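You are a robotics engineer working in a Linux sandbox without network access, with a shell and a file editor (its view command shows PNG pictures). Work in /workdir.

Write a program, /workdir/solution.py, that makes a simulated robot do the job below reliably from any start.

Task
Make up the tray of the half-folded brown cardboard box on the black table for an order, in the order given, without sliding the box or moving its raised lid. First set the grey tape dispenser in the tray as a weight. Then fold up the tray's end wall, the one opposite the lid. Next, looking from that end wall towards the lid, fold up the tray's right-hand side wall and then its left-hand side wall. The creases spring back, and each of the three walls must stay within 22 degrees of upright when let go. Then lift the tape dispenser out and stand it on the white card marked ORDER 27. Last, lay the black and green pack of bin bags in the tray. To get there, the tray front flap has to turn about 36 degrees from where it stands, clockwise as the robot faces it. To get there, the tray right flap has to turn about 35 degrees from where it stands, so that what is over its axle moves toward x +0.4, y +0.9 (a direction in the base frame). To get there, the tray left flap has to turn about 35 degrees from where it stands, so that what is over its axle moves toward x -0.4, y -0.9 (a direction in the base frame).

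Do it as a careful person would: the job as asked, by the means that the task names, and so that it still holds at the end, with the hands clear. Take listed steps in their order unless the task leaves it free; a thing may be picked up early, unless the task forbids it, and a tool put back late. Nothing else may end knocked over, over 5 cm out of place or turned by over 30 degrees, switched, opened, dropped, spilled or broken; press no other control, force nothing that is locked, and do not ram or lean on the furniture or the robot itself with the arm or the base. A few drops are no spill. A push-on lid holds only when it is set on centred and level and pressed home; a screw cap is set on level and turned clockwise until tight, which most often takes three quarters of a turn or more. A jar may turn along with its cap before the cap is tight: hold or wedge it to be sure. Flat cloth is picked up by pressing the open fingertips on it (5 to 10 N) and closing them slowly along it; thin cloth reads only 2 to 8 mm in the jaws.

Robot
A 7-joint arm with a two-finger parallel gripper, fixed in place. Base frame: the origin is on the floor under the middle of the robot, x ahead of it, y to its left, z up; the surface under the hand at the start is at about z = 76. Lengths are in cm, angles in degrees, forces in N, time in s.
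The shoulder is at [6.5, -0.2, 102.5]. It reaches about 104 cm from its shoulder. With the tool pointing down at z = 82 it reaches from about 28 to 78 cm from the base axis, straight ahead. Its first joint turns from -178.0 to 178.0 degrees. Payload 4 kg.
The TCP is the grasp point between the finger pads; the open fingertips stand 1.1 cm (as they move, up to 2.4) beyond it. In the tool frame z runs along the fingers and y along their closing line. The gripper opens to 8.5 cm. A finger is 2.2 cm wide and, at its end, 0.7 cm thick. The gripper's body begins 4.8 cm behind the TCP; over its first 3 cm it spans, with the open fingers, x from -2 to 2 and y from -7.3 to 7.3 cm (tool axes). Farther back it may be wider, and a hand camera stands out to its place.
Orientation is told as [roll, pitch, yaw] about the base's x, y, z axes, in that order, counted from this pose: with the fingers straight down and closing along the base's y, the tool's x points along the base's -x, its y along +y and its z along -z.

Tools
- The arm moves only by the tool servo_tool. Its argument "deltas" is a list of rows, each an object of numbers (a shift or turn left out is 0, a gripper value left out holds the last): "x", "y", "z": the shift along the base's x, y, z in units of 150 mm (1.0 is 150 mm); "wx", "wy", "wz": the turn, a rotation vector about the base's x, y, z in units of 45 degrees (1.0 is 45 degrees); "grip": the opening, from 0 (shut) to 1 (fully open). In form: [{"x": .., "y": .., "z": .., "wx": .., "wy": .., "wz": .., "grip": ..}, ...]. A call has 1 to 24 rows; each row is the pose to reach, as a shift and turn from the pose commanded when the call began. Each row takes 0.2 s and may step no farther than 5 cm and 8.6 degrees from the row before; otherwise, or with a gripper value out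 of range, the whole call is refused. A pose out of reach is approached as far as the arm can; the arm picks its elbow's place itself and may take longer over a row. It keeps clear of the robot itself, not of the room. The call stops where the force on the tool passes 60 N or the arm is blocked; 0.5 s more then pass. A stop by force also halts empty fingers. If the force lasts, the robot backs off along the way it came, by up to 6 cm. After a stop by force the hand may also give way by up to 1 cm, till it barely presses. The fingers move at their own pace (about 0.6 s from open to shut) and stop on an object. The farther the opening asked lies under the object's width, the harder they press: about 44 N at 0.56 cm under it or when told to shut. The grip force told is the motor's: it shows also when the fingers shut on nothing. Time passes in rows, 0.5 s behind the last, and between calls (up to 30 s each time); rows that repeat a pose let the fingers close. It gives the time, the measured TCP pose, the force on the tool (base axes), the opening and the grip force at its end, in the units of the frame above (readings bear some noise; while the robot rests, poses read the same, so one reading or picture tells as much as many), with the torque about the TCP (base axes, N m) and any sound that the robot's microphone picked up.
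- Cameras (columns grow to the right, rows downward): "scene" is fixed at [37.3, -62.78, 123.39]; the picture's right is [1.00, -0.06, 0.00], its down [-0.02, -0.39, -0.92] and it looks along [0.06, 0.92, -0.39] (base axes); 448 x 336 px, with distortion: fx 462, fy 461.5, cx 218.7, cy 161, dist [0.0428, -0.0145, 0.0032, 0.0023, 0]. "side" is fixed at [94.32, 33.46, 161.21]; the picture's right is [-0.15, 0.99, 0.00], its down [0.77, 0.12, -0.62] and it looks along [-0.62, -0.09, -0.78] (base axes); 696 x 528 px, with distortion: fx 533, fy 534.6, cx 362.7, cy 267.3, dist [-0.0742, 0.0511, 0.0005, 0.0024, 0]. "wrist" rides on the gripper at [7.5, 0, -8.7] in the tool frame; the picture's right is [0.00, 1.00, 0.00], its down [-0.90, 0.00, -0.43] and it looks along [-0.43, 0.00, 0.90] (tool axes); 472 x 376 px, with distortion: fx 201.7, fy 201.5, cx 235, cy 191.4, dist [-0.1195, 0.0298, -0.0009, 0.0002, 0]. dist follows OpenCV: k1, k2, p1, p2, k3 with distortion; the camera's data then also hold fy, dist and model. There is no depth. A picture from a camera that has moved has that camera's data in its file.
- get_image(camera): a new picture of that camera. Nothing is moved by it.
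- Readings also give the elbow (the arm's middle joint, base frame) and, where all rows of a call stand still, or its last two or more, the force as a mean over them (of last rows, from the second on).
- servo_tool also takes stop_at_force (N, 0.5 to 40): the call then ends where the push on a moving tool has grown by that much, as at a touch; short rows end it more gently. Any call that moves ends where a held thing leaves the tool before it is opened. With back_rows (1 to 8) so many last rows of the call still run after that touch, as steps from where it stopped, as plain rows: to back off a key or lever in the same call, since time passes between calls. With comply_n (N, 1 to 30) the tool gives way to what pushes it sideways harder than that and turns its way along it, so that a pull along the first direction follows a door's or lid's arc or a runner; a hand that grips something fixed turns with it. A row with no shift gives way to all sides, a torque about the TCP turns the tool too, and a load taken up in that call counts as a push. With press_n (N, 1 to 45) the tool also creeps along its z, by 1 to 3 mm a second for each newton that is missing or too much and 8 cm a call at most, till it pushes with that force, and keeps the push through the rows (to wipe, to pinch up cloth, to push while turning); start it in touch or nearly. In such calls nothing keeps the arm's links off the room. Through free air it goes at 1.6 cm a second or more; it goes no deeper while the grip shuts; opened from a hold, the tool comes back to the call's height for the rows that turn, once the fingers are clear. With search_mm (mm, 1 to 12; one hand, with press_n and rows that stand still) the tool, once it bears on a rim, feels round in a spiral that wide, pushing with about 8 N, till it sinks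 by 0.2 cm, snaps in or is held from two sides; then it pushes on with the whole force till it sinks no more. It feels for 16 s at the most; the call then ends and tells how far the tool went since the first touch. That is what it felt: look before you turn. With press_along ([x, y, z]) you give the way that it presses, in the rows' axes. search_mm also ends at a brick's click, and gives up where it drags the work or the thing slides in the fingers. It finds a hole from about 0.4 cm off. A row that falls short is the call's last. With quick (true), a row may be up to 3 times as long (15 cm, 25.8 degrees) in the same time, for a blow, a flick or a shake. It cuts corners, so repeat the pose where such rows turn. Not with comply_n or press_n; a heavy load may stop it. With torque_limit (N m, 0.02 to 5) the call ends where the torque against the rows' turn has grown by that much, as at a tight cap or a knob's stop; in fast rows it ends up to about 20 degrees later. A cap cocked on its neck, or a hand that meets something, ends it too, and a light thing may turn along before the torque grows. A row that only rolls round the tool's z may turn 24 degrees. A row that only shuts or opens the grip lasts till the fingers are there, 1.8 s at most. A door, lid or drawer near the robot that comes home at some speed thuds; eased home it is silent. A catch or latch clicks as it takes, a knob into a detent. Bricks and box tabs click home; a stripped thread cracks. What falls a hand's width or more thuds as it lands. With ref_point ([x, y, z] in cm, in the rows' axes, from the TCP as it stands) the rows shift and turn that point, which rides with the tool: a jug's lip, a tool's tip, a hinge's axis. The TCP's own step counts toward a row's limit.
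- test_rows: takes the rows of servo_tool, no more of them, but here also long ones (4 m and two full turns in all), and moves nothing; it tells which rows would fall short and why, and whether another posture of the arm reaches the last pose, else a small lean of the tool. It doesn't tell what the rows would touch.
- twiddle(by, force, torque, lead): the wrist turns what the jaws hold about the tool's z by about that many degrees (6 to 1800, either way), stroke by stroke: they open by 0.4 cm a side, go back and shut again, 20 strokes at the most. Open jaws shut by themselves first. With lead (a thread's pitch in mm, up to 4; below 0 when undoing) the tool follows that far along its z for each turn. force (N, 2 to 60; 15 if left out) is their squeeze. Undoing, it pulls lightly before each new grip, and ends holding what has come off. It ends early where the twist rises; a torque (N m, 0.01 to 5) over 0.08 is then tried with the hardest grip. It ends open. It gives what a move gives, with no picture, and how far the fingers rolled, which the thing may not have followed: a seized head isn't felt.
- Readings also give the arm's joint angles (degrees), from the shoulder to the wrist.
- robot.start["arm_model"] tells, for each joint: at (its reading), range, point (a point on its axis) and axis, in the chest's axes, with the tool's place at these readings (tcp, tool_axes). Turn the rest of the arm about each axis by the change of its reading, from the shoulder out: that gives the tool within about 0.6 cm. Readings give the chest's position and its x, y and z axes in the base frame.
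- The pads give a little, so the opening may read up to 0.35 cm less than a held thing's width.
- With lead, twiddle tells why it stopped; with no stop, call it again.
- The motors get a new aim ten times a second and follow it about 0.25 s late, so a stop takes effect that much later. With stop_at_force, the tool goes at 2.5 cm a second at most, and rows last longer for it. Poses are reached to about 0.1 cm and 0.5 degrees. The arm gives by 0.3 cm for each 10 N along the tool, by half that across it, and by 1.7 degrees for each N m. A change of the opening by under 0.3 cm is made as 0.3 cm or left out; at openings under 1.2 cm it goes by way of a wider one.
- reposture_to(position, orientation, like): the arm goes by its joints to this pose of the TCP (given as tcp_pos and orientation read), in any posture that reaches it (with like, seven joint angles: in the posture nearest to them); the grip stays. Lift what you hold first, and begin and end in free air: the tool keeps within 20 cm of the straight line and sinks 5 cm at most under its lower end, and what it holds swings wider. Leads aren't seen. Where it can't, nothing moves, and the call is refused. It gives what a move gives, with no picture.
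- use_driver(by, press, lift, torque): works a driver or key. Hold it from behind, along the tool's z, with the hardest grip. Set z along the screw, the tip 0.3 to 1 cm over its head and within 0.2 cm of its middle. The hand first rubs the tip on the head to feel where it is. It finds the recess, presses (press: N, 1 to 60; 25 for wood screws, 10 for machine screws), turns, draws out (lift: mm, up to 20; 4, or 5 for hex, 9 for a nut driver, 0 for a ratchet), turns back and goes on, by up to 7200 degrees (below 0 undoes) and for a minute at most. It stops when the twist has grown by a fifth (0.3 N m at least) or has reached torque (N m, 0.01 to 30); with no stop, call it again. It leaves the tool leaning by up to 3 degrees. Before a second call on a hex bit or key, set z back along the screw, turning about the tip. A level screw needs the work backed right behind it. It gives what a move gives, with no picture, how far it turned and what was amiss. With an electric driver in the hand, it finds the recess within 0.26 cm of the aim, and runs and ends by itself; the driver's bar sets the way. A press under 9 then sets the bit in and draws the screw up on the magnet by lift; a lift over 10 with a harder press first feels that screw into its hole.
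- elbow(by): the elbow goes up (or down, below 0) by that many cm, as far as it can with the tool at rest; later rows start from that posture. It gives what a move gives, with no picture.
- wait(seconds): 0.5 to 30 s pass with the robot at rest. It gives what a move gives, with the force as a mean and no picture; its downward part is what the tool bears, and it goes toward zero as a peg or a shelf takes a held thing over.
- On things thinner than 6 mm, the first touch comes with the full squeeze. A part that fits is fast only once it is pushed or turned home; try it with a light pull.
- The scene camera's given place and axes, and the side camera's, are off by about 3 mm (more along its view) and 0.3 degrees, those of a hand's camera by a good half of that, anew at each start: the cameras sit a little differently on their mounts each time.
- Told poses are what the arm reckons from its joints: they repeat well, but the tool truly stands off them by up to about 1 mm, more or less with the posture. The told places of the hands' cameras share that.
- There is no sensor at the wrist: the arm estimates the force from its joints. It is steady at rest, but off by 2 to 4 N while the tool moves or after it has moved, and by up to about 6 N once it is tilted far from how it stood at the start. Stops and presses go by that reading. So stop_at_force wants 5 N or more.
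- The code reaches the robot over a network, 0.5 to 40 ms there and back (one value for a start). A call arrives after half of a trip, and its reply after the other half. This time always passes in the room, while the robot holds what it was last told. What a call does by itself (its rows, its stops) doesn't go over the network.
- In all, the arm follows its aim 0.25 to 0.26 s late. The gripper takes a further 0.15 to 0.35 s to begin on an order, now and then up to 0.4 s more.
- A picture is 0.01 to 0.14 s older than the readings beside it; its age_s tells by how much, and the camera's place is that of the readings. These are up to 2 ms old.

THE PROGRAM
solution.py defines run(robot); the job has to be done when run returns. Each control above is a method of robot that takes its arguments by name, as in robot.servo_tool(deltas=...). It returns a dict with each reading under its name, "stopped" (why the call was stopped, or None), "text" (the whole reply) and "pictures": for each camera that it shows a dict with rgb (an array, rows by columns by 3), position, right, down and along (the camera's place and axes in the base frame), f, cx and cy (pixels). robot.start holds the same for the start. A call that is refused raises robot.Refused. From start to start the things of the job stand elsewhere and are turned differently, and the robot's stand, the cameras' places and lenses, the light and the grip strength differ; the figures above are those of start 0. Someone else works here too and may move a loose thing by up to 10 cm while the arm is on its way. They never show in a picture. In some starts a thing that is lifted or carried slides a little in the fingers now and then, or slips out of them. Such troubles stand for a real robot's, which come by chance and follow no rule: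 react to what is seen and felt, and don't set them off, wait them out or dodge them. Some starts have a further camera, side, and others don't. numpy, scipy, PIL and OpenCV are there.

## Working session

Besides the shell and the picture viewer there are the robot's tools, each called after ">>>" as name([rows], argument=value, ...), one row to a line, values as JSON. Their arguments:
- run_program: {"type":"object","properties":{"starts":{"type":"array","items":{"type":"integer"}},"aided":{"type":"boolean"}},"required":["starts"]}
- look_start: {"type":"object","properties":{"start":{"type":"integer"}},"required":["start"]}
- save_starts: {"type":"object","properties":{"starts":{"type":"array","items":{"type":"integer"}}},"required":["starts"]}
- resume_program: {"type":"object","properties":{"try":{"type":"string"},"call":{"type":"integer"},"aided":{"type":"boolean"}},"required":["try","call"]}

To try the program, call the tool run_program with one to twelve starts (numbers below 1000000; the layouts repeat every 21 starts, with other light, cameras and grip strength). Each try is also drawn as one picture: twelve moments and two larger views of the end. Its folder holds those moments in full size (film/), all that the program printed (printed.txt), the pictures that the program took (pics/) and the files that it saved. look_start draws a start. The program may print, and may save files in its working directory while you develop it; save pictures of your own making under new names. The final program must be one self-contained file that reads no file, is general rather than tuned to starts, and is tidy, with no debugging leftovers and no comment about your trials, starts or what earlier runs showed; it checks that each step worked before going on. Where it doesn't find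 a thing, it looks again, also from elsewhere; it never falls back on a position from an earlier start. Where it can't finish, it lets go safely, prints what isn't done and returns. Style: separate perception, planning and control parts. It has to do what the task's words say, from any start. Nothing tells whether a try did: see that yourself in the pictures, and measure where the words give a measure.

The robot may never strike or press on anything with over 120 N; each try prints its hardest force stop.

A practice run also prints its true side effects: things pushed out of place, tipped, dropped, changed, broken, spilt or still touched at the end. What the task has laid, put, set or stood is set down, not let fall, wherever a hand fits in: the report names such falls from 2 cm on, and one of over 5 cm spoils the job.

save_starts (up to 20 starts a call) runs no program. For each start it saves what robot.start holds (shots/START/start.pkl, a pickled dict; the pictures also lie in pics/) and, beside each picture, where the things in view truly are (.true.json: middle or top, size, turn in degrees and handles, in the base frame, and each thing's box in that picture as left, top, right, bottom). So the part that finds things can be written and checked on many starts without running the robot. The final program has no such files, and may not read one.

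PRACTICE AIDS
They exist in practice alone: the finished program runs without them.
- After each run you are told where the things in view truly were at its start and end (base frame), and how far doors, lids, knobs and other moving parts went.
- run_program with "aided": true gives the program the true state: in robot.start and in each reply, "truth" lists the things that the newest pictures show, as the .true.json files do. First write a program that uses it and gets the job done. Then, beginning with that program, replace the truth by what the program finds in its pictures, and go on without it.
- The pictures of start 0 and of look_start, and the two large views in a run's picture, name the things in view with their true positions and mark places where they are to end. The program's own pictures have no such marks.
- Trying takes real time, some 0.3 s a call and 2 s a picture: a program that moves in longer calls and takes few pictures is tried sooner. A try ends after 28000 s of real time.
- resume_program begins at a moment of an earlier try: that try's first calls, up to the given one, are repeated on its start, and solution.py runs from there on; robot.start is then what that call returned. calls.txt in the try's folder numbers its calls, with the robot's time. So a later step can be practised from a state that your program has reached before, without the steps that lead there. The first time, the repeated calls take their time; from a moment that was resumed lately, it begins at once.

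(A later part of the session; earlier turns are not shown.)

```bash
cd /workdir; ls dev runs | head -100; wc -l dev/s*.py
```

```text
dev:
build.sh
common.py
dbg.py
e1.py
e2.py
e3.py
e4.py
e5.py
ev1.py
ev2.py
ev3.py
ev4.py
ev5.py
evp.py
evq.py
g.py
g2.py
geo.py
learn.py
lg.sh
lib.py
mk.sh
ov.py
s0_head.py
s1_perception.py
s2_planning.py
s3_control.py
s4_job.py
sheet.py
sm.sh
sol.py
tex.py
tex2.py
x.sh

runs:
003_start0
004_start0
005_start0
006_start1
006_start13
006_start17
006_start4
006_start5
006_start7
007_start0
007_start13
007_start7
008_start0
009_start0
010_start0
011_start0
012_start0
012_start1
012_start13
012_start7
013_start10
013_start2
013_start3
013_start6
013_start8
013_start9
014_start11
014_start12
014_start14
014_start15
014_start16
014_start18
014_start19
014_start20
015_start16
016_start16
   255 dev/s0_head.py
   364 dev/s1_perception.py
   301 dev/s2_planning.py
    81 dev/s3_control.py
   319 dev/s4_job.py
    12 dev/sheet.py
  1320 dev/sol.py
  2652 total
```

```bash
cd /workdir; cat dev/s0_head.py dev/s1_perception.py
```

```text
"""Make up the tray of a half-folded cardboard box and pack it.

The tape dispenser goes into the tray as a weight, the end wall and the two
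side walls are folded up, the dispenser goes onto the order card and the pack
of bin bags into the tray.

Parts: shapes of the things, perception, planning, control, and the job.
Lengths are in cm and angles in degrees, in the robot's base frame unless a
thing's own frame is named.
"""
import copy
import itertools
from dataclasses import dataclass, replace
from functools import cached_property, partial

import cv2
import numpy as np
from scipy.spatial import cKDTree
from scipy.spatial.transform import Rotation

TABLE_Z = 76.0
UP = np.array([0.0, 0.0, 1.0])


def turn(axis, degrees):
    """The rotation matrix for a turn about a unit axis."""
    return Rotation.from_rotvec(np.asarray(axis, float) * degrees, degrees=True).as_matrix()


def heading(degrees):
    """The level unit vector with this bearing."""
    return np.array([np.cos(np.radians(degrees)), np.sin(np.radians(degrees)), 0.0])


def wrap(degrees, period=360.0):
    return (degrees + period / 2) % period - period / 2


def square_grid(half_width, step):
    """Level offsets that fill a square."""
    steps = step * np.arange(-round(half_width / step), round(half_width / step) + 1)
    return np.array([(x, y, 0.0) for x in steps for y in steps])


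class Mishap(Exception):
    """Something went wrong that another try may put right."""


class Failure(Exception):
    """The job cannot go on."""


# =============================================================================
# Shapes of the things
# =============================================================================

TABLE = (74, 83, 84)
BEIGE = (213, 201, 169)
BROWN = (160, 126, 94)
WHITE = (235, 235, 235)
GREY = (148, 151, 160)
SHADE = (92, 94, 98)
DARK = (60, 60, 61)
TAPE = (182, 173, 122)
GREEN = (66, 158, 80)
PRINT = (145, 145, 143)
YELLOW = (152, 140, 85)


class Shape:
    """Flat, convex, four-cornered faces, each with a colour for its front and its back."""

    def __init__(self, faces, roll=0.0):
        self.roll = roll    # how far the thing is turned over about its length
        self.corners = np.array([face[0] for face in faces], float)
        c = self.corners
        normals = np.cross(c[:, 2] - c[:, 0], c[:, 3] - c[:, 1])
        self.normals = normals / np.linalg.norm(normals, axis=1, keepdims=True)
        self.inwards = np.cross(self.normals[:, None], np.roll(c, -1, axis=1) - c)
        shade = 0.72 + 0.28 * np.abs(self.normals[:, 2, None, None])
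        self.colours = shade * np.array([(face[1], face[-1]) for face in faces], float)

    def cast(self, origin, rays):
        """How far each ray goes to the shape (inf if it misses), and the colour it meets."""
        facing = rays @ self.normals.T
        offset = np.sum(self.normals * (self.corners[:, 0] - origin), axis=1)
        length = offset / np.where(np.abs(facing) < 1e-9, 1e-9, facing)
        hit = length > 0
        for k in range(4):
            inwards = self.inwards[:, k]
            inside = np.sum(inwards * (origin - self.corners[:, k]), axis=1)
            hit &= inside + length * (rays @ inwards.T) >= 0
        length = np.where(hit, length, np.inf)
        rows, nearest = np.arange(len(rays)), length.argmin(axis=1)
        back = (facing[rows, nearest] > 0).astype(int)
        return length[rows, nearest], self.colours[nearest, back]

    @cached_property
    def cloud(self):
        """Points spread closely over the faces."""
        points = []
        for a, b, c, d in self.corners:
            across, along = (int(np.linalg.norm(side) / 0.7) + 2 for side in (b - a, d - a))
            points.append(np.linspace(np.linspace(a, b, across), np.linspace(d, c, across), along).reshape(-1, 3))
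        return np.vstack(points)


def band(profile, y0, y1, colour):
    """The faces swept by an (x, z) profile from y0 to y1."""
    return [([(a[0], y0, a[1]), (b[0], y0, b[1]), (b[0], y1, b[1]), (a[0], y1, a[1])], colour)
            for a, b in zip(profile, profile[1:])]


def dispenser_shape():
    """x runs from the cutter to the roll."""
    cheek = [(-7.4, 5.5), (-6.0, 5.5), (-4.8, 3.3), (-1.5, 3.3), (3.3, 5.5), (6.2, 4.0), (7.4, 2.2)]
    roll = [(2.8 + 3.1 * np.cos(a), 4.2 + 3.1 * np.sin(a)) for a in np.radians([-20, 20, 60, 105])]
    faces = band([(-7.4, 0), (-7.4, 5.5), (-5.9, 5.5)], -2.9, 2.9, GREY)
    faces += band([(7.4, 0), (7.4, 2.2), (6.3, 2.2)], -2.9, 2.9, GREY)
    faces += band([(-5.9, 5.5), (-5.9, 1.5), (6.3, 1.5)], -2.85, 2.85, SHADE)
    faces += band([(1.3, 4.4), (1.8, 5.7), (3.6, 5.7), (4.1, 4.4)], -2.1, 2.1, DARK)
    faces += band(roll + [(-6.7, 5.6)], -1.0, 1.0, TAPE)
    for side in (-1, 1):
        faces += band(cheek, 2.0 * side, 2.9 * side, GREY)
        y = 2.9 * side
        faces += [([(a[0], y, 0), (b[0], y, 0), (b[0], y, b[1]), (a[0], y, a[1])][::-side], GREY, SHADE)
                  for a, b in zip(cheek, cheek[1:])]
        faces += [([(x, side, z) for x, z in roll], TAPE),
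                  ([(x, side, z) for x, z in (roll[3], (0.0, 5.0), (0.3, 3.0), roll[0])], TAPE)]
    return Shape(faces)


PACK_AXIS = 2.65    # its height


def pack_shape(roll):
    """A round pack along x with flat sealed ends, rolled about its axis by `roll`."""
    def arc(*angles):
        return [(2.55 * np.sin(a), 2.55 * np.cos(a)) for a in np.radians(angles)]

    text = [(-7.4, -5.7, DARK), (-5.7, 1.7, PRINT)]
    prints = [(arc(-90, -62), [(-7.4, 7.4, DARK)]),
              (arc(-62, -10), text + [(1.7, 3.1, DARK), (3.1, 6.3, YELLOW), (6.3, 7.4, DARK)]),
              (arc(-10, 16), text + [(1.7, 7.4, DARK)]),
              (arc(16, 30), [(-7.4, 7.4, DARK)]),
              (arc(30, 60), [(-7.4, 7.4, GREEN)]),
              (arc(60, 90), [(-7.4, 7.4, GREEN)]),
              ([(-2.55, 0.02), (1.2, 0.02)], [(-9.3, 9.3, DARK)]),
              ([(1.2, 0.02), (2.55, 0.02)], [(-9.3, 9.3, GREEN)])]
    faces = [(np.array([(x0, *a), (x1, *a), (x1, *b), (x0, *b)]) @ turn((1, 0, 0), roll + half).T + PACK_AXIS * UP,
              colour) for half in (0, 180) for (a, b), spans in prints for x0, x1, colour in spans]
    return Shape(faces, roll)


def card_shape():
    return Shape(band([(-6.35, 0.2), (6.35, 0.2)], -3.8, 3.8, WHITE))


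@dataclass(frozen=True)
class Wall:
    """A wall of the tray in the box's frame: x points to the lid, y to the left."""
    name: str
    bearing: float      # of the level direction out of the tray
    crease: float       # how far the crease is from the tray's middle
    height: float
    rim: tuple          # the straight stretches of the top edge, along the crease

    def point(self, along, up, angle):
        """A point of the wall when it is folded `angle` up from flat."""
        out = self.crease + up * np.cos(np.radians(angle))
        return (heading(self.bearing) * out + heading(self.bearing + 90) * along
                + UP * (0.1 + up * np.sin(np.radians(angle))))


WALLS = (Wall("end wall", 180.0, 11.65, 5.75, ((-10.0, -2.6), (2.6, 10.0))),
         Wall("right-hand wall", -90.0, 10.6, 5.6, ((-7.3, 8.2),)),
         Wall("left-hand wall", 90.0, 10.6, 5.6, ((-8.2, 7.3),)))
HALF_FOLDED = (54.0, 55.0, 55.0)
TRAY_FLOOR = 0.2
# The raised lid's left-hand side: the foot and top of its back, the top and foot of its rim.
LID_SIDE = np.array([(17.9, 11.4, 0.1), (21.05, 11.4, 22.8), (15.6, 13.1, 24.6), (12.2, 13.1, 0.6)])
LID_TOP = 25.3


def box_shape(angles):
    """The box with its walls at these angles. A face's front is the inside of the box."""
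    left, right = LID_SIDE, LID_SIDE * (1, -1, 1)
    brim = np.array([(15.6, 11.2, LID_TOP), (15.6, -11.2, LID_TOP)])
    faces = [[(-11.65, -10.6, 0.2), (17.9, -10.6, 0.2), (17.9, 10.6, 0.2), (-11.65, 10.6, 0.2)],
             [right[0], right[1], left[1], left[0]], left, right[::-1],
             [left[1], right[1], brim[1], brim[0]]]
    for wall, angle in zip(WALLS, angles):
        low, high = {180.0: (-10.3, 10.3), -90.0: (-11.2, 9.0), 90.0: (-9.0, 11.2)}[wall.bearing]
        half = max(-low, high)
        faces.append([wall.point(half, 0, angle), wall.point(-half, 0, angle),
                      wall.point(low, wall.height, angle), wall.point(high, wall.height, angle)])
    return Shape([(corners, BEIGE, BROWN) for corners in faces])


@dataclass(frozen=True)
class Kind:
    """A sort of thing: its looks, its size and the scale of the detail that shows it."""
    name: str
    shapes: tuple       # the ways in which it may look
    size: tuple
    grain: float
    period: float = 360.0


BOX = Kind("box", (box_shape(HALF_FOLDED),), (23.3, 21.2, 5.8), 2.4)
CARD = Kind("order card", (card_shape(),), (12.7, 7.6, 0.2), 1.0, 180.0)
DISPENSER = Kind("tape dispenser", (dispenser_shape(),), (15.0, 5.8, 7.2), 0.8)
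PACK = Kind("pack of bin bags", tuple(pack_shape(r) for r in range(-90, 90, 15)), (19.0, 5.0, 5.2), 0.9)


@dataclass(frozen=True, eq=False)
class Thing:
    """A thing at a place: `position` is the middle of its underside."""
    kind: Kind
    shape: Shape
    position: np.ndarray
    yaw: float
    score: float = 0.0
    angles: tuple = HALF_FOLDED

    @property
    def axes(self):
        return turn(UP, self.yaw)

    def to_base(self, points):
        return self.position + np.asarray(points, float) @ self.axes.T

    def to_own(self, points):
        return (np.asarray(points, float) - self.position) @ self.axes

    def cast(self, origin, rays):
        return self.shape.cast(self.to_own(origin), rays @ self.axes)

    def with_angles(self, angles):
        return replace(self, angles=tuple(angles), shape=box_shape(angles))

    def footprint(self):
        half = np.array(self.kind.size) / 2
        return self.to_base([half * (x, y, 0) for x in (-1, 1) for y in (-1, 1)])

    def abreast_of(self, other):
        """This thing, slid along its own length till its middle is beside that of `other`."""
        return replace(self, position=self.to_base((self.to_own(other.position)[0], 0, 0)))

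    def shift_from(self, other):
        """How far, at the most, a point of this thing is from where it was in `other`."""
        turned = np.radians(abs(wrap(self.yaw - other.yaw, 180.0)))
        return np.linalg.norm((self.position - other.position)[:2]) + turned * self.kind.size[0] / 2


# =============================================================================
# Perception
# =============================================================================

# What the open gripper hides of the wrist picture, in the camera's normalised coordinates.
GRIPPER_OUTLINE = np.array([(-1.3, 0.70), (-0.85, 0.37), (-0.68, 0.40), (-0.43, 0.12), (-0.31, 0.12),
                            (-0.31, 0.27), (-0.39, 0.50), (-0.25, 0.59), (0.25, 0.59), (0.39, 0.50),
                            (0.31, 0.27), (0.31, 0.12), (0.45, 0.12), (0.68, 0.40), (0.85, 0.37),
                            (1.3, 0.70), (1.3, 1.2), (-1.3, 1.2)])
FINGERTIP_ROW = 0.12
SURE = {BOX: 0.40, CARD: 0.65, DISPENSER: 0.52, PACK: 0.48}     # the least scores of true matches


def colour_features(rgb, most_green):
    """Lightness, warmth and greenness; the last two hardly change with the shading."""
    red, green, blue = np.moveaxis(np.asarray(rgb, np.float32), -1, 0)
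    total = red + green + blue + 45.0
    return np.stack([0.2 * np.log(total), 1.8 * (red - blue) / total,
                     most_green * np.tanh(1.2 * (2 * green - red - blue) / total / most_green)], axis=-1)


def colour_cast(picture):
    """The light's colour, from the gripper's neutral black at the foot of a wrist picture."""
    black = np.asarray(picture["rgb"][-24:-4], np.float32).reshape(-1, 3) + 2.0
    black = black[black.sum(axis=1) <= np.percentile(black.sum(axis=1), 75)].mean(axis=0)
    return np.clip(black / black.mean(), 0.8, 1.25)


class View:
    """One picture of the wrist camera, and which of its pixels may be used."""

    def __init__(self, picture, cast, gap):
        self.origin = np.array(picture["position"], float)
        self.axes = np.array([picture["right"], picture["down"], picture["along"]], float)
        self.focal = np.array([picture["f"], picture.get("fy", picture["f"])], float)
        self.centre = np.array([picture["cx"], picture["cy"]], float)
        self.dist = np.array(picture.get("dist", np.zeros(5)), float)
        rgb = np.asarray(picture["rgb"], np.float32)
        tinted = np.clip((215 - rgb.min(axis=-1, keepdims=True)) / 40, 0, 1)    # burnt-out whites bear no cast
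        self.rgb = (rgb / cast ** tinted).astype(np.float32)
        self.most_green, self._blurred = 10.0, {}
        self.usable = np.zeros(rgb.shape[:2], np.uint8)
        self.usable[3:-3, 3:-3] = 1
        if gap > 8.0:
            cv2.fillPoly(self.usable, [(GRIPPER_OUTLINE * self.focal + self.centre).round().astype(np.int32)], 0)
        else:
            self.usable[int(FINGERTIP_ROW * self.focal[1] + self.centre[1]):] = 0

    def muted(self):
        """The same view, with strong green counting no more than other contrasts do."""
        other = copy.copy(self)
        other.most_green, other._blurred = 0.25, {}
        return other

    def without(self, *things):
        """The same view with the pixels of these things left out."""
        height, width = self.usable.shape
        pixels = np.stack(np.meshgrid(np.arange(1.5, width, 4), np.arange(1.5, height, 4)), axis=-1)
        flat = cv2.undistortPoints(((pixels - self.centre) / self.focal).reshape(-1, 1, 2), np.eye(3), self.dist)
        rays = np.c_[flat[:, 0], np.ones(len(flat))] @ self.axes
        covered = np.zeros(len(rays), bool)
        for thing in things:
            if thing:
                covered |= np.isfinite(thing.cast(self.origin, rays)[0])
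        covered = cv2.resize(covered.reshape(pixels.shape[:2]).astype(np.uint8), (width, height))
        other = copy.copy(self)
        other.usable = self.usable * (1 - cv2.dilate(covered, np.ones((7, 7), np.uint8)))
        return other

    def project(self, points):
        """The pixels of points; what is behind the camera or far off its axis lands outside."""
        x, y, z = np.moveaxis(((points - self.origin) @ self.axes.T).astype(np.float32), -1, 0)
        k1, k2, p1, p2, k3 = (float(k) for k in self.dist)
        x, y = x / np.maximum(z, 0.01), y / np.maximum(z, 0.01)
        r2 = np.minimum(x * x + y * y, 3.5)
        scale = 1 + r2 * (k1 + r2 * (k2 + r2 * k3))
        xd = x * scale + 2 * p1 * x * y + p2 * (r2 + 2 * x * x)
        yd = y * scale + 2 * p2 * x * y + p1 * (r2 + 2 * y * y)
        pixels = np.stack([xd, yd], axis=-1) * self.focal + self.centre
        return np.where(((z > 1) & (r2 < 3.5))[..., None], pixels, -100).astype(np.float32)

    def pixels_per_cm(self, point):
        return self.focal[0] / np.linalg.norm(point - self.origin)

    def read(self, pixels, blur):
        """The features at a 2-D array of pixels, blurred by so many pixels, and their usability."""
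        level = int(round(2 * np.log2(max(blur, 0.5))))
        if level not in self._blurred:
            self._blurred[level] = colour_features(cv2.GaussianBlur(self.rgb, (0, 0), 2 ** (level / 2)),
                                                   self.most_green)
        return (cv2.remap(self._blurred[level], pixels, None, cv2.INTER_LINEAR),
                cv2.remap(self.usable, pixels, None, cv2.INTER_NEAREST).astype(np.float32))


class Template:
    """How a thing and a rim of ground round it look from one view, as points in its own frame."""

    def __init__(self, view, thing, ground, spacing):
        corners = thing.to_base(thing.shape.corners.reshape(-1, 3))
        middle = (corners.min(axis=0) + corners.max(axis=0)) / 2
        distance = np.linalg.norm(middle - view.origin)
        along = (middle - view.origin) / distance
        right = np.cross(along, view.axes[1])
        right /= np.linalg.norm(right)
        plane = np.array([right, np.cross(along, right)])
        seen = corners - view.origin
        outline = seen @ plane.T * (distance / np.maximum(seen @ along, 0.4 * distance))[:, None]
        rim = max(1, round(1.6 * thing.kind.grain / spacing))
        steps = [np.arange(low - (rim + 0.37) * spacing, high + rim * spacing, spacing)
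                 for low, high in zip(outline.min(axis=0), outline.max(axis=0))]
        grid = np.stack(np.meshgrid(*steps), axis=-1)
        rays = along * distance + grid.reshape(-1, 2) @ plane
        length, colours = thing.cast(view.origin, rays)
        hit = np.isfinite(length)
        near = cv2.dilate(hit.reshape(grid.shape[:2]).astype(np.uint8), np.ones((3, 3), np.uint8), iterations=rim)
        keep = near.ravel() > 0
        length = np.where(hit, length, (thing.position[2] - view.origin[2]) / np.minimum(rays[:, 2], -0.1))
        self.points = thing.to_own(view.origin + rays[keep] * length[keep, None])
        self.features = colour_features(np.where(hit[:, None], colours, ground)[keep], view.most_green)
        self.blur = 0.5 * spacing * view.pixels_per_cm(middle)
        self.view = view

    def scores(self, positions, yaw):
        """The correlation with the picture at each position, less where much is hidden."""
        points = self.points @ turn(UP, yaw).T + positions[:, None]
        seen, weight = self.view.read(self.view.project(points), self.blur)
        count = weight.sum(axis=1) + 1e-6
        seen = seen * weight[..., None]
        seen_sum, own_sum = np.einsum("pnc->pc", seen), weight @ self.features
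        both = np.einsum("pnc,nc->p", seen, self.features) - (seen_sum * own_sum).sum(axis=1) / count
        seen_spread = np.einsum("pnc,pnc->p", seen, seen) - (seen_sum ** 2).sum(axis=1) / count
        own_spread = weight @ (self.features ** 2).sum(axis=1) - (own_sum ** 2).sum(axis=1) / count
        tint = ((seen_sum - own_sum)[:, 1:] ** 2).sum(axis=1) / count
        seen_spread = np.maximum(seen_spread, 0) + 0.5 * tint + count * 0.02 ** 2
        own_spread = np.maximum(own_spread, 0) + count * 0.02 ** 2
        correlation = both / (0.5 * np.sqrt(seen_spread * own_spread) + 0.25 * (seen_spread + own_spread))
        return correlation * np.clip(count / len(self.points) / 0.5, 0, 1)


def score_of(thing):
    return thing.score


def refine(view, thing, ground):
    """Slide and turn a thing to where it matches the picture best."""
    for share in (1.0, 0.5, 0.25, 0.12):
        step = share * thing.kind.grain
        template = Template(view, thing, ground, max(share, 0.45) * thing.kind.grain)
        for _ in range(4):
            positions = thing.position + square_grid(2 * step, step)
            yaws = thing.yaw + np.degrees(2.5 * step / thing.kind.size[0]) * np.arange(-1, 2)
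            scores = np.array([template.scores(positions, yaw) for yaw in yaws])
            i, j = np.unravel_index(scores.argmax(), scores.shape)
            thing = replace(thing, position=positions[j], yaw=wrap(yaws[i]), score=float(scores[i, j]))
            if (i, j) == (1, len(positions) // 2):
                break
    return thing


def best_look(view, thing, ground):
    """Refine a thing in the one of its looks that suits the picture best.

    The pack's green band marks it out but lies anywhere across it, so it is placed in a muted view.
    """
    if len(thing.kind.shapes) == 1:
        return refine(view, thing, ground)
    muted = view.muted()
    positions = thing.to_base([(x, y, 0) for x in np.arange(-3, 3.1, 0.75) for y in np.arange(-4, 4.1, 0.4)])
    looks = []
    for shape, half_turn in itertools.product(thing.kind.shapes, (0, 180)):
        look = replace(thing, shape=shape, yaw=thing.yaw + half_turn)
        scores = Template(muted, look, ground, 0.8 * thing.kind.grain).scores(positions, look.yaw)
        looks.append(replace(look, position=positions[scores.argmax()], score=float(scores.max())))
    best = max((refine(muted, look, ground) for look in sorted(looks, key=score_of)[-4:]), key=score_of)
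    scores = Template(view, best, ground, 0.5 * best.kind.grain).scores(best.position[None], best.yaw)
    return replace(best, score=float(scores[0]))


def search(view, kind, middle, radius, ground, allowed=None, shapes=None):
    """The best match for a kind of thing, in any yaw, within a square round `middle`."""
    step = 1.5 * kind.grain
    tile = min(radius, 14.0)
    found = []
    for centre in middle + square_grid(radius - tile, 2 * tile):
        positions = centre + square_grid(tile, step)
        shown = view.read(view.project(positions[None] + UP * kind.size[2] / 2), 0)[1][0] > 0
        positions = positions[shown & allowed(positions) if allowed else shown]
        if not len(positions):
            continue
        for shape, yaw in itertools.product(shapes or kind.shapes[len(kind.shapes) // 6::4], np.arange(0, kind.period, 15.0)):
            thing = Thing(kind, shape, positions.mean(axis=0), yaw)
            scores = Template(view, thing, ground, 1.2 * kind.grain).scores(positions, yaw)
            found.append(replace(thing, position=positions[scores.argmax()], score=float(scores.max())))
    distinct = []
    for thing in sorted(found, key=score_of, reverse=True):
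        if len(distinct) < 5 and all(np.linalg.norm(thing.position - other.position) > 3 * step
                                     or abs(wrap(thing.yaw - other.yaw, kind.period)) > 35 for other in distinct):
            distinct.append(thing)
    refined = [refine(view, thing, ground) for thing in distinct]
    return best_look(view, max(refined, key=score_of), ground) if refined else None


class Edges:
    """Points on straight edges of the box, each with the picture's direction across its edge."""

    def __init__(self, view, box, lines, hide=True):
        starts, ends = np.array(lines, float).transpose(1, 0, 2)
        share = np.linspace(0.04, 0.96, 16)[None, :, None]
        points = (starts[:, None] + share * (ends - starts)[:, None]).reshape(-1, 3)
        ahead = points + np.repeat(ends - starts, share.size, axis=0) * 0.02
        rays = box.to_base(points) - view.origin
        free = box.cast(view.origin, rays)[0] > 1 - 0.6 / np.linalg.norm(rays, axis=1)
        keep = free if hide else np.ones(len(points), bool)
        along = view.project(box.to_base(ahead[keep])) - view.project(box.to_base(points[keep]))
        self.across = along[:, ::-1] * (1, -1) / (np.linalg.norm(along, axis=1, keepdims=True) + 1e-6)
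        self.points, self.view = points[keep], view

    def profiles(self, points, width):
        """The features on one side of, on, and on the other side of each point, and their usability."""
        pixels = self.view.project(points)
        reads = [self.view.read((pixels + side * width * self.across).astype(np.float32), 0.45 * width)
                 for side in (-1, 0, 1)]
        return reads[0][0], reads[1][0], reads[2][0], reads[0][1] * reads[2][1]

    def scores(self, positions, yaw, width):
        """How much of the edges shows as a step or a dark line, for the box at each position."""
        before, on, after, weight = self.profiles(self.points @ turn(UP, yaw).T + positions[:, None], width)
        step = np.linalg.norm(after - before, axis=-1)
        line = np.maximum(np.minimum(before[..., 0], after[..., 0]) - on[..., 0], 0)
        strength = step + 6 * line
        return (weight * strength / (strength + 0.06)).sum(axis=1) / (weight.sum(axis=1) + 15)


def rim_lines(wall, angle):
    return [(wall.point(a, wall.height, angle), wall.point(b, wall.height, angle)) for a, b in wall.rim]


def box_edges(view, box, unknown):
    """The edges that tell the box's place: all but those of the walls whose angles are unknown.

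    The crease of a folded wall is left out too, as it lies in that wall's shadow.
    """
    left, right = LID_SIDE, LID_SIDE * (1, -1, 1)
    lines = [((x, y, TRAY_FLOOR), (x, 0, TRAY_FLOOR)) for x in (11.65, 17.8) for y in (-10, 10)]
    lines += [(left[2], left[3]), (right[2], right[3])]
    for wall, angle in zip(WALLS, box.angles):
        if wall not in unknown:
            lines += rim_lines(wall, angle)
            if angle < 65:
                lines += [(wall.point(end, 0.1, 90), wall.point(0, 0.1, 90)) for end in (-10, 10)]
    return Edges(view, box, lines)


def fit_box(view, box, unknown, pull):
    """Place the box exactly by its edges; its height takes up the camera's error along its view.

    Each cm away from where it was thought to be costs `pull` of the score.
    """
    edges = box_edges(view, box, unknown)
    if len(edges.points) < 40:
        return replace(box, score=0.0)
    start, scale = box.position, view.pixels_per_cm(box.position)
    heights = TABLE_Z + np.arange(-0.75, 0.8, 0.15)
    for half_width, step, yaw_step, turns in ((1.8, 0.2, 0.8, 6), (0.4, 0.1, 0.3, 2), (0.15, 0.05, 0.15, 2)):
        positions = box.position + square_grid(half_width, step)
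        if step < 0.2:
            positions = np.array([(x, y, z) for x, y, _ in positions for z in heights])
        yaws = box.yaw + yaw_step * np.arange(-turns, turns + 1)
        scores = np.array([edges.scores(positions, yaw, max(1.5, 1.5 * step * scale)) for yaw in yaws])
        merits = scores - pull * np.linalg.norm((positions - start)[:, :2], axis=1)
        i, j = np.unravel_index(merits.argmax(), merits.shape)
        box = replace(box, position=positions[j], yaw=wrap(yaws[i]), score=float(scores[i, j]))
    return box


def wall_angle(view, box, wall):
    """A wall's angle from where its rim shows, seen from over the tray; None if it does not show."""
    camera = box.to_own(view.origin)
    edge_on = np.degrees(np.arctan2(camera[2], camera @ heading(wall.bearing) - wall.crease))
    angles = np.arange(45.0, min(edge_on, 130.0), 0.5)
    if not len(angles):
        return None
    edges = Edges(view, box, rim_lines(wall, 80.0), hide=False)
    offsets = np.array([wall.point(0, wall.height, a) - wall.point(0, wall.height, 80.0) for a in angles])
    points = box.to_base(edges.points + offsets[:, None])
    before, _, after, weight = edges.profiles(points, 1.5)
    outwards = view.project(points + 0.3 * heading(box.yaw + wall.bearing)) - view.project(points)
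    drop = (before - after)[..., :2].sum(axis=-1) * np.sign((outwards * edges.across).sum(axis=-1))
    scores = (weight * drop / (np.abs(drop) + 0.25)).sum(axis=1) / (weight.sum(axis=1) + 3)
    return float(angles[scores.argmax()]) if scores.max() > 0.15 else None


def on_table(point):
    return np.array([point[0], point[1], TABLE_Z])


def within_reach(positions):
    distance = np.hypot(positions[:, 0], positions[:, 1])
    return (distance > 25) & (distance < 100) & (positions[:, 0] > 0)


def in_tray(box, positions):
    x, y, _ = box.to_own(positions).T
    return (x > -11) & (x < 16) & (np.abs(y) < 10)


def shows_plainly(view, thing):
    template = Template(view, thing, TABLE, thing.kind.grain)
    return template.scores(thing.position + square_grid(1.0, 0.5), thing.yaw).max() > 0.6


def find_box(view, known, middle, radius, unknown=()):
    """The box near `middle`, placed by its edges and scored by them; None if it is not there.

    Its edges repeat, so a new place has to fit clearly better than the last one.
    """
    view = view.without(known.get(DISPENSER), known.get(PACK))
    last = known.get(BOX)
    angles = last.angles if last else HALF_FOLDED
    rough = search(view, BOX, on_table(middle), radius, TABLE, within_reach, (box_shape(angles),))
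    fresh = fit_box(view, rough.with_angles(angles), unknown, 0.0) if rough and rough.score > 0.4 else None
    if not last:
        return fresh
    same = fit_box(view, last, unknown, 0.04)
    return fresh if fresh and fresh.score > same.score + 0.08 else same


def find(view, kind, known, middle, radius):
    """The best match for a thing near `middle`, on the table or in the tray, or None.

    `known` holds the things as they were last seen, by kind.
    """
    if kind is BOX:
        return find_box(view, known, middle, radius)
    box, last = known.get(BOX), known.get(kind)
    others = [thing for other, thing in known.items() if other not in (kind, BOX)
              and (other is not CARD or shows_plainly(view, thing))]
    view = view.without(*others)

    def outside(positions):
        return within_reach(positions) & ~(in_tray(box, positions) if box else np.False_)

    places = [(view.without(box), TABLE, on_table(middle), radius, outside)]
    if box and kind is not CARD and np.linalg.norm((box.position - middle)[:2]) < radius + 12:
        places.append((view, BEIGE, on_table(box.position) + TRAY_FLOOR * UP, 13.0, partial(in_tray, box)))
    found = []
    for part, ground, centre, reach, allowed in places:
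        found.append(search(part, kind, centre, reach, ground, allowed))
        if last and allowed(last.position[None])[0]:
            found.append(best_look(part, last, ground))
    return max(filter(None, found), key=score_of, default=None)



def is_match(thing, last=None):
    """Whether a find can be trusted; less is asked of one at the place where the thing last was."""
    if not thing:
        return False
    return thing.score > SURE[thing.kind] - (0.12 if last and thing.shift_from(last) < 1.5 else 0.0)


def likeliest(matches, box):
    """Of several matches the best, given that the things of one job lie near each other."""
    return max(matches, key=lambda thing: thing.score - (0.003 * thing.shift_from(box) if box else 0.0))
```

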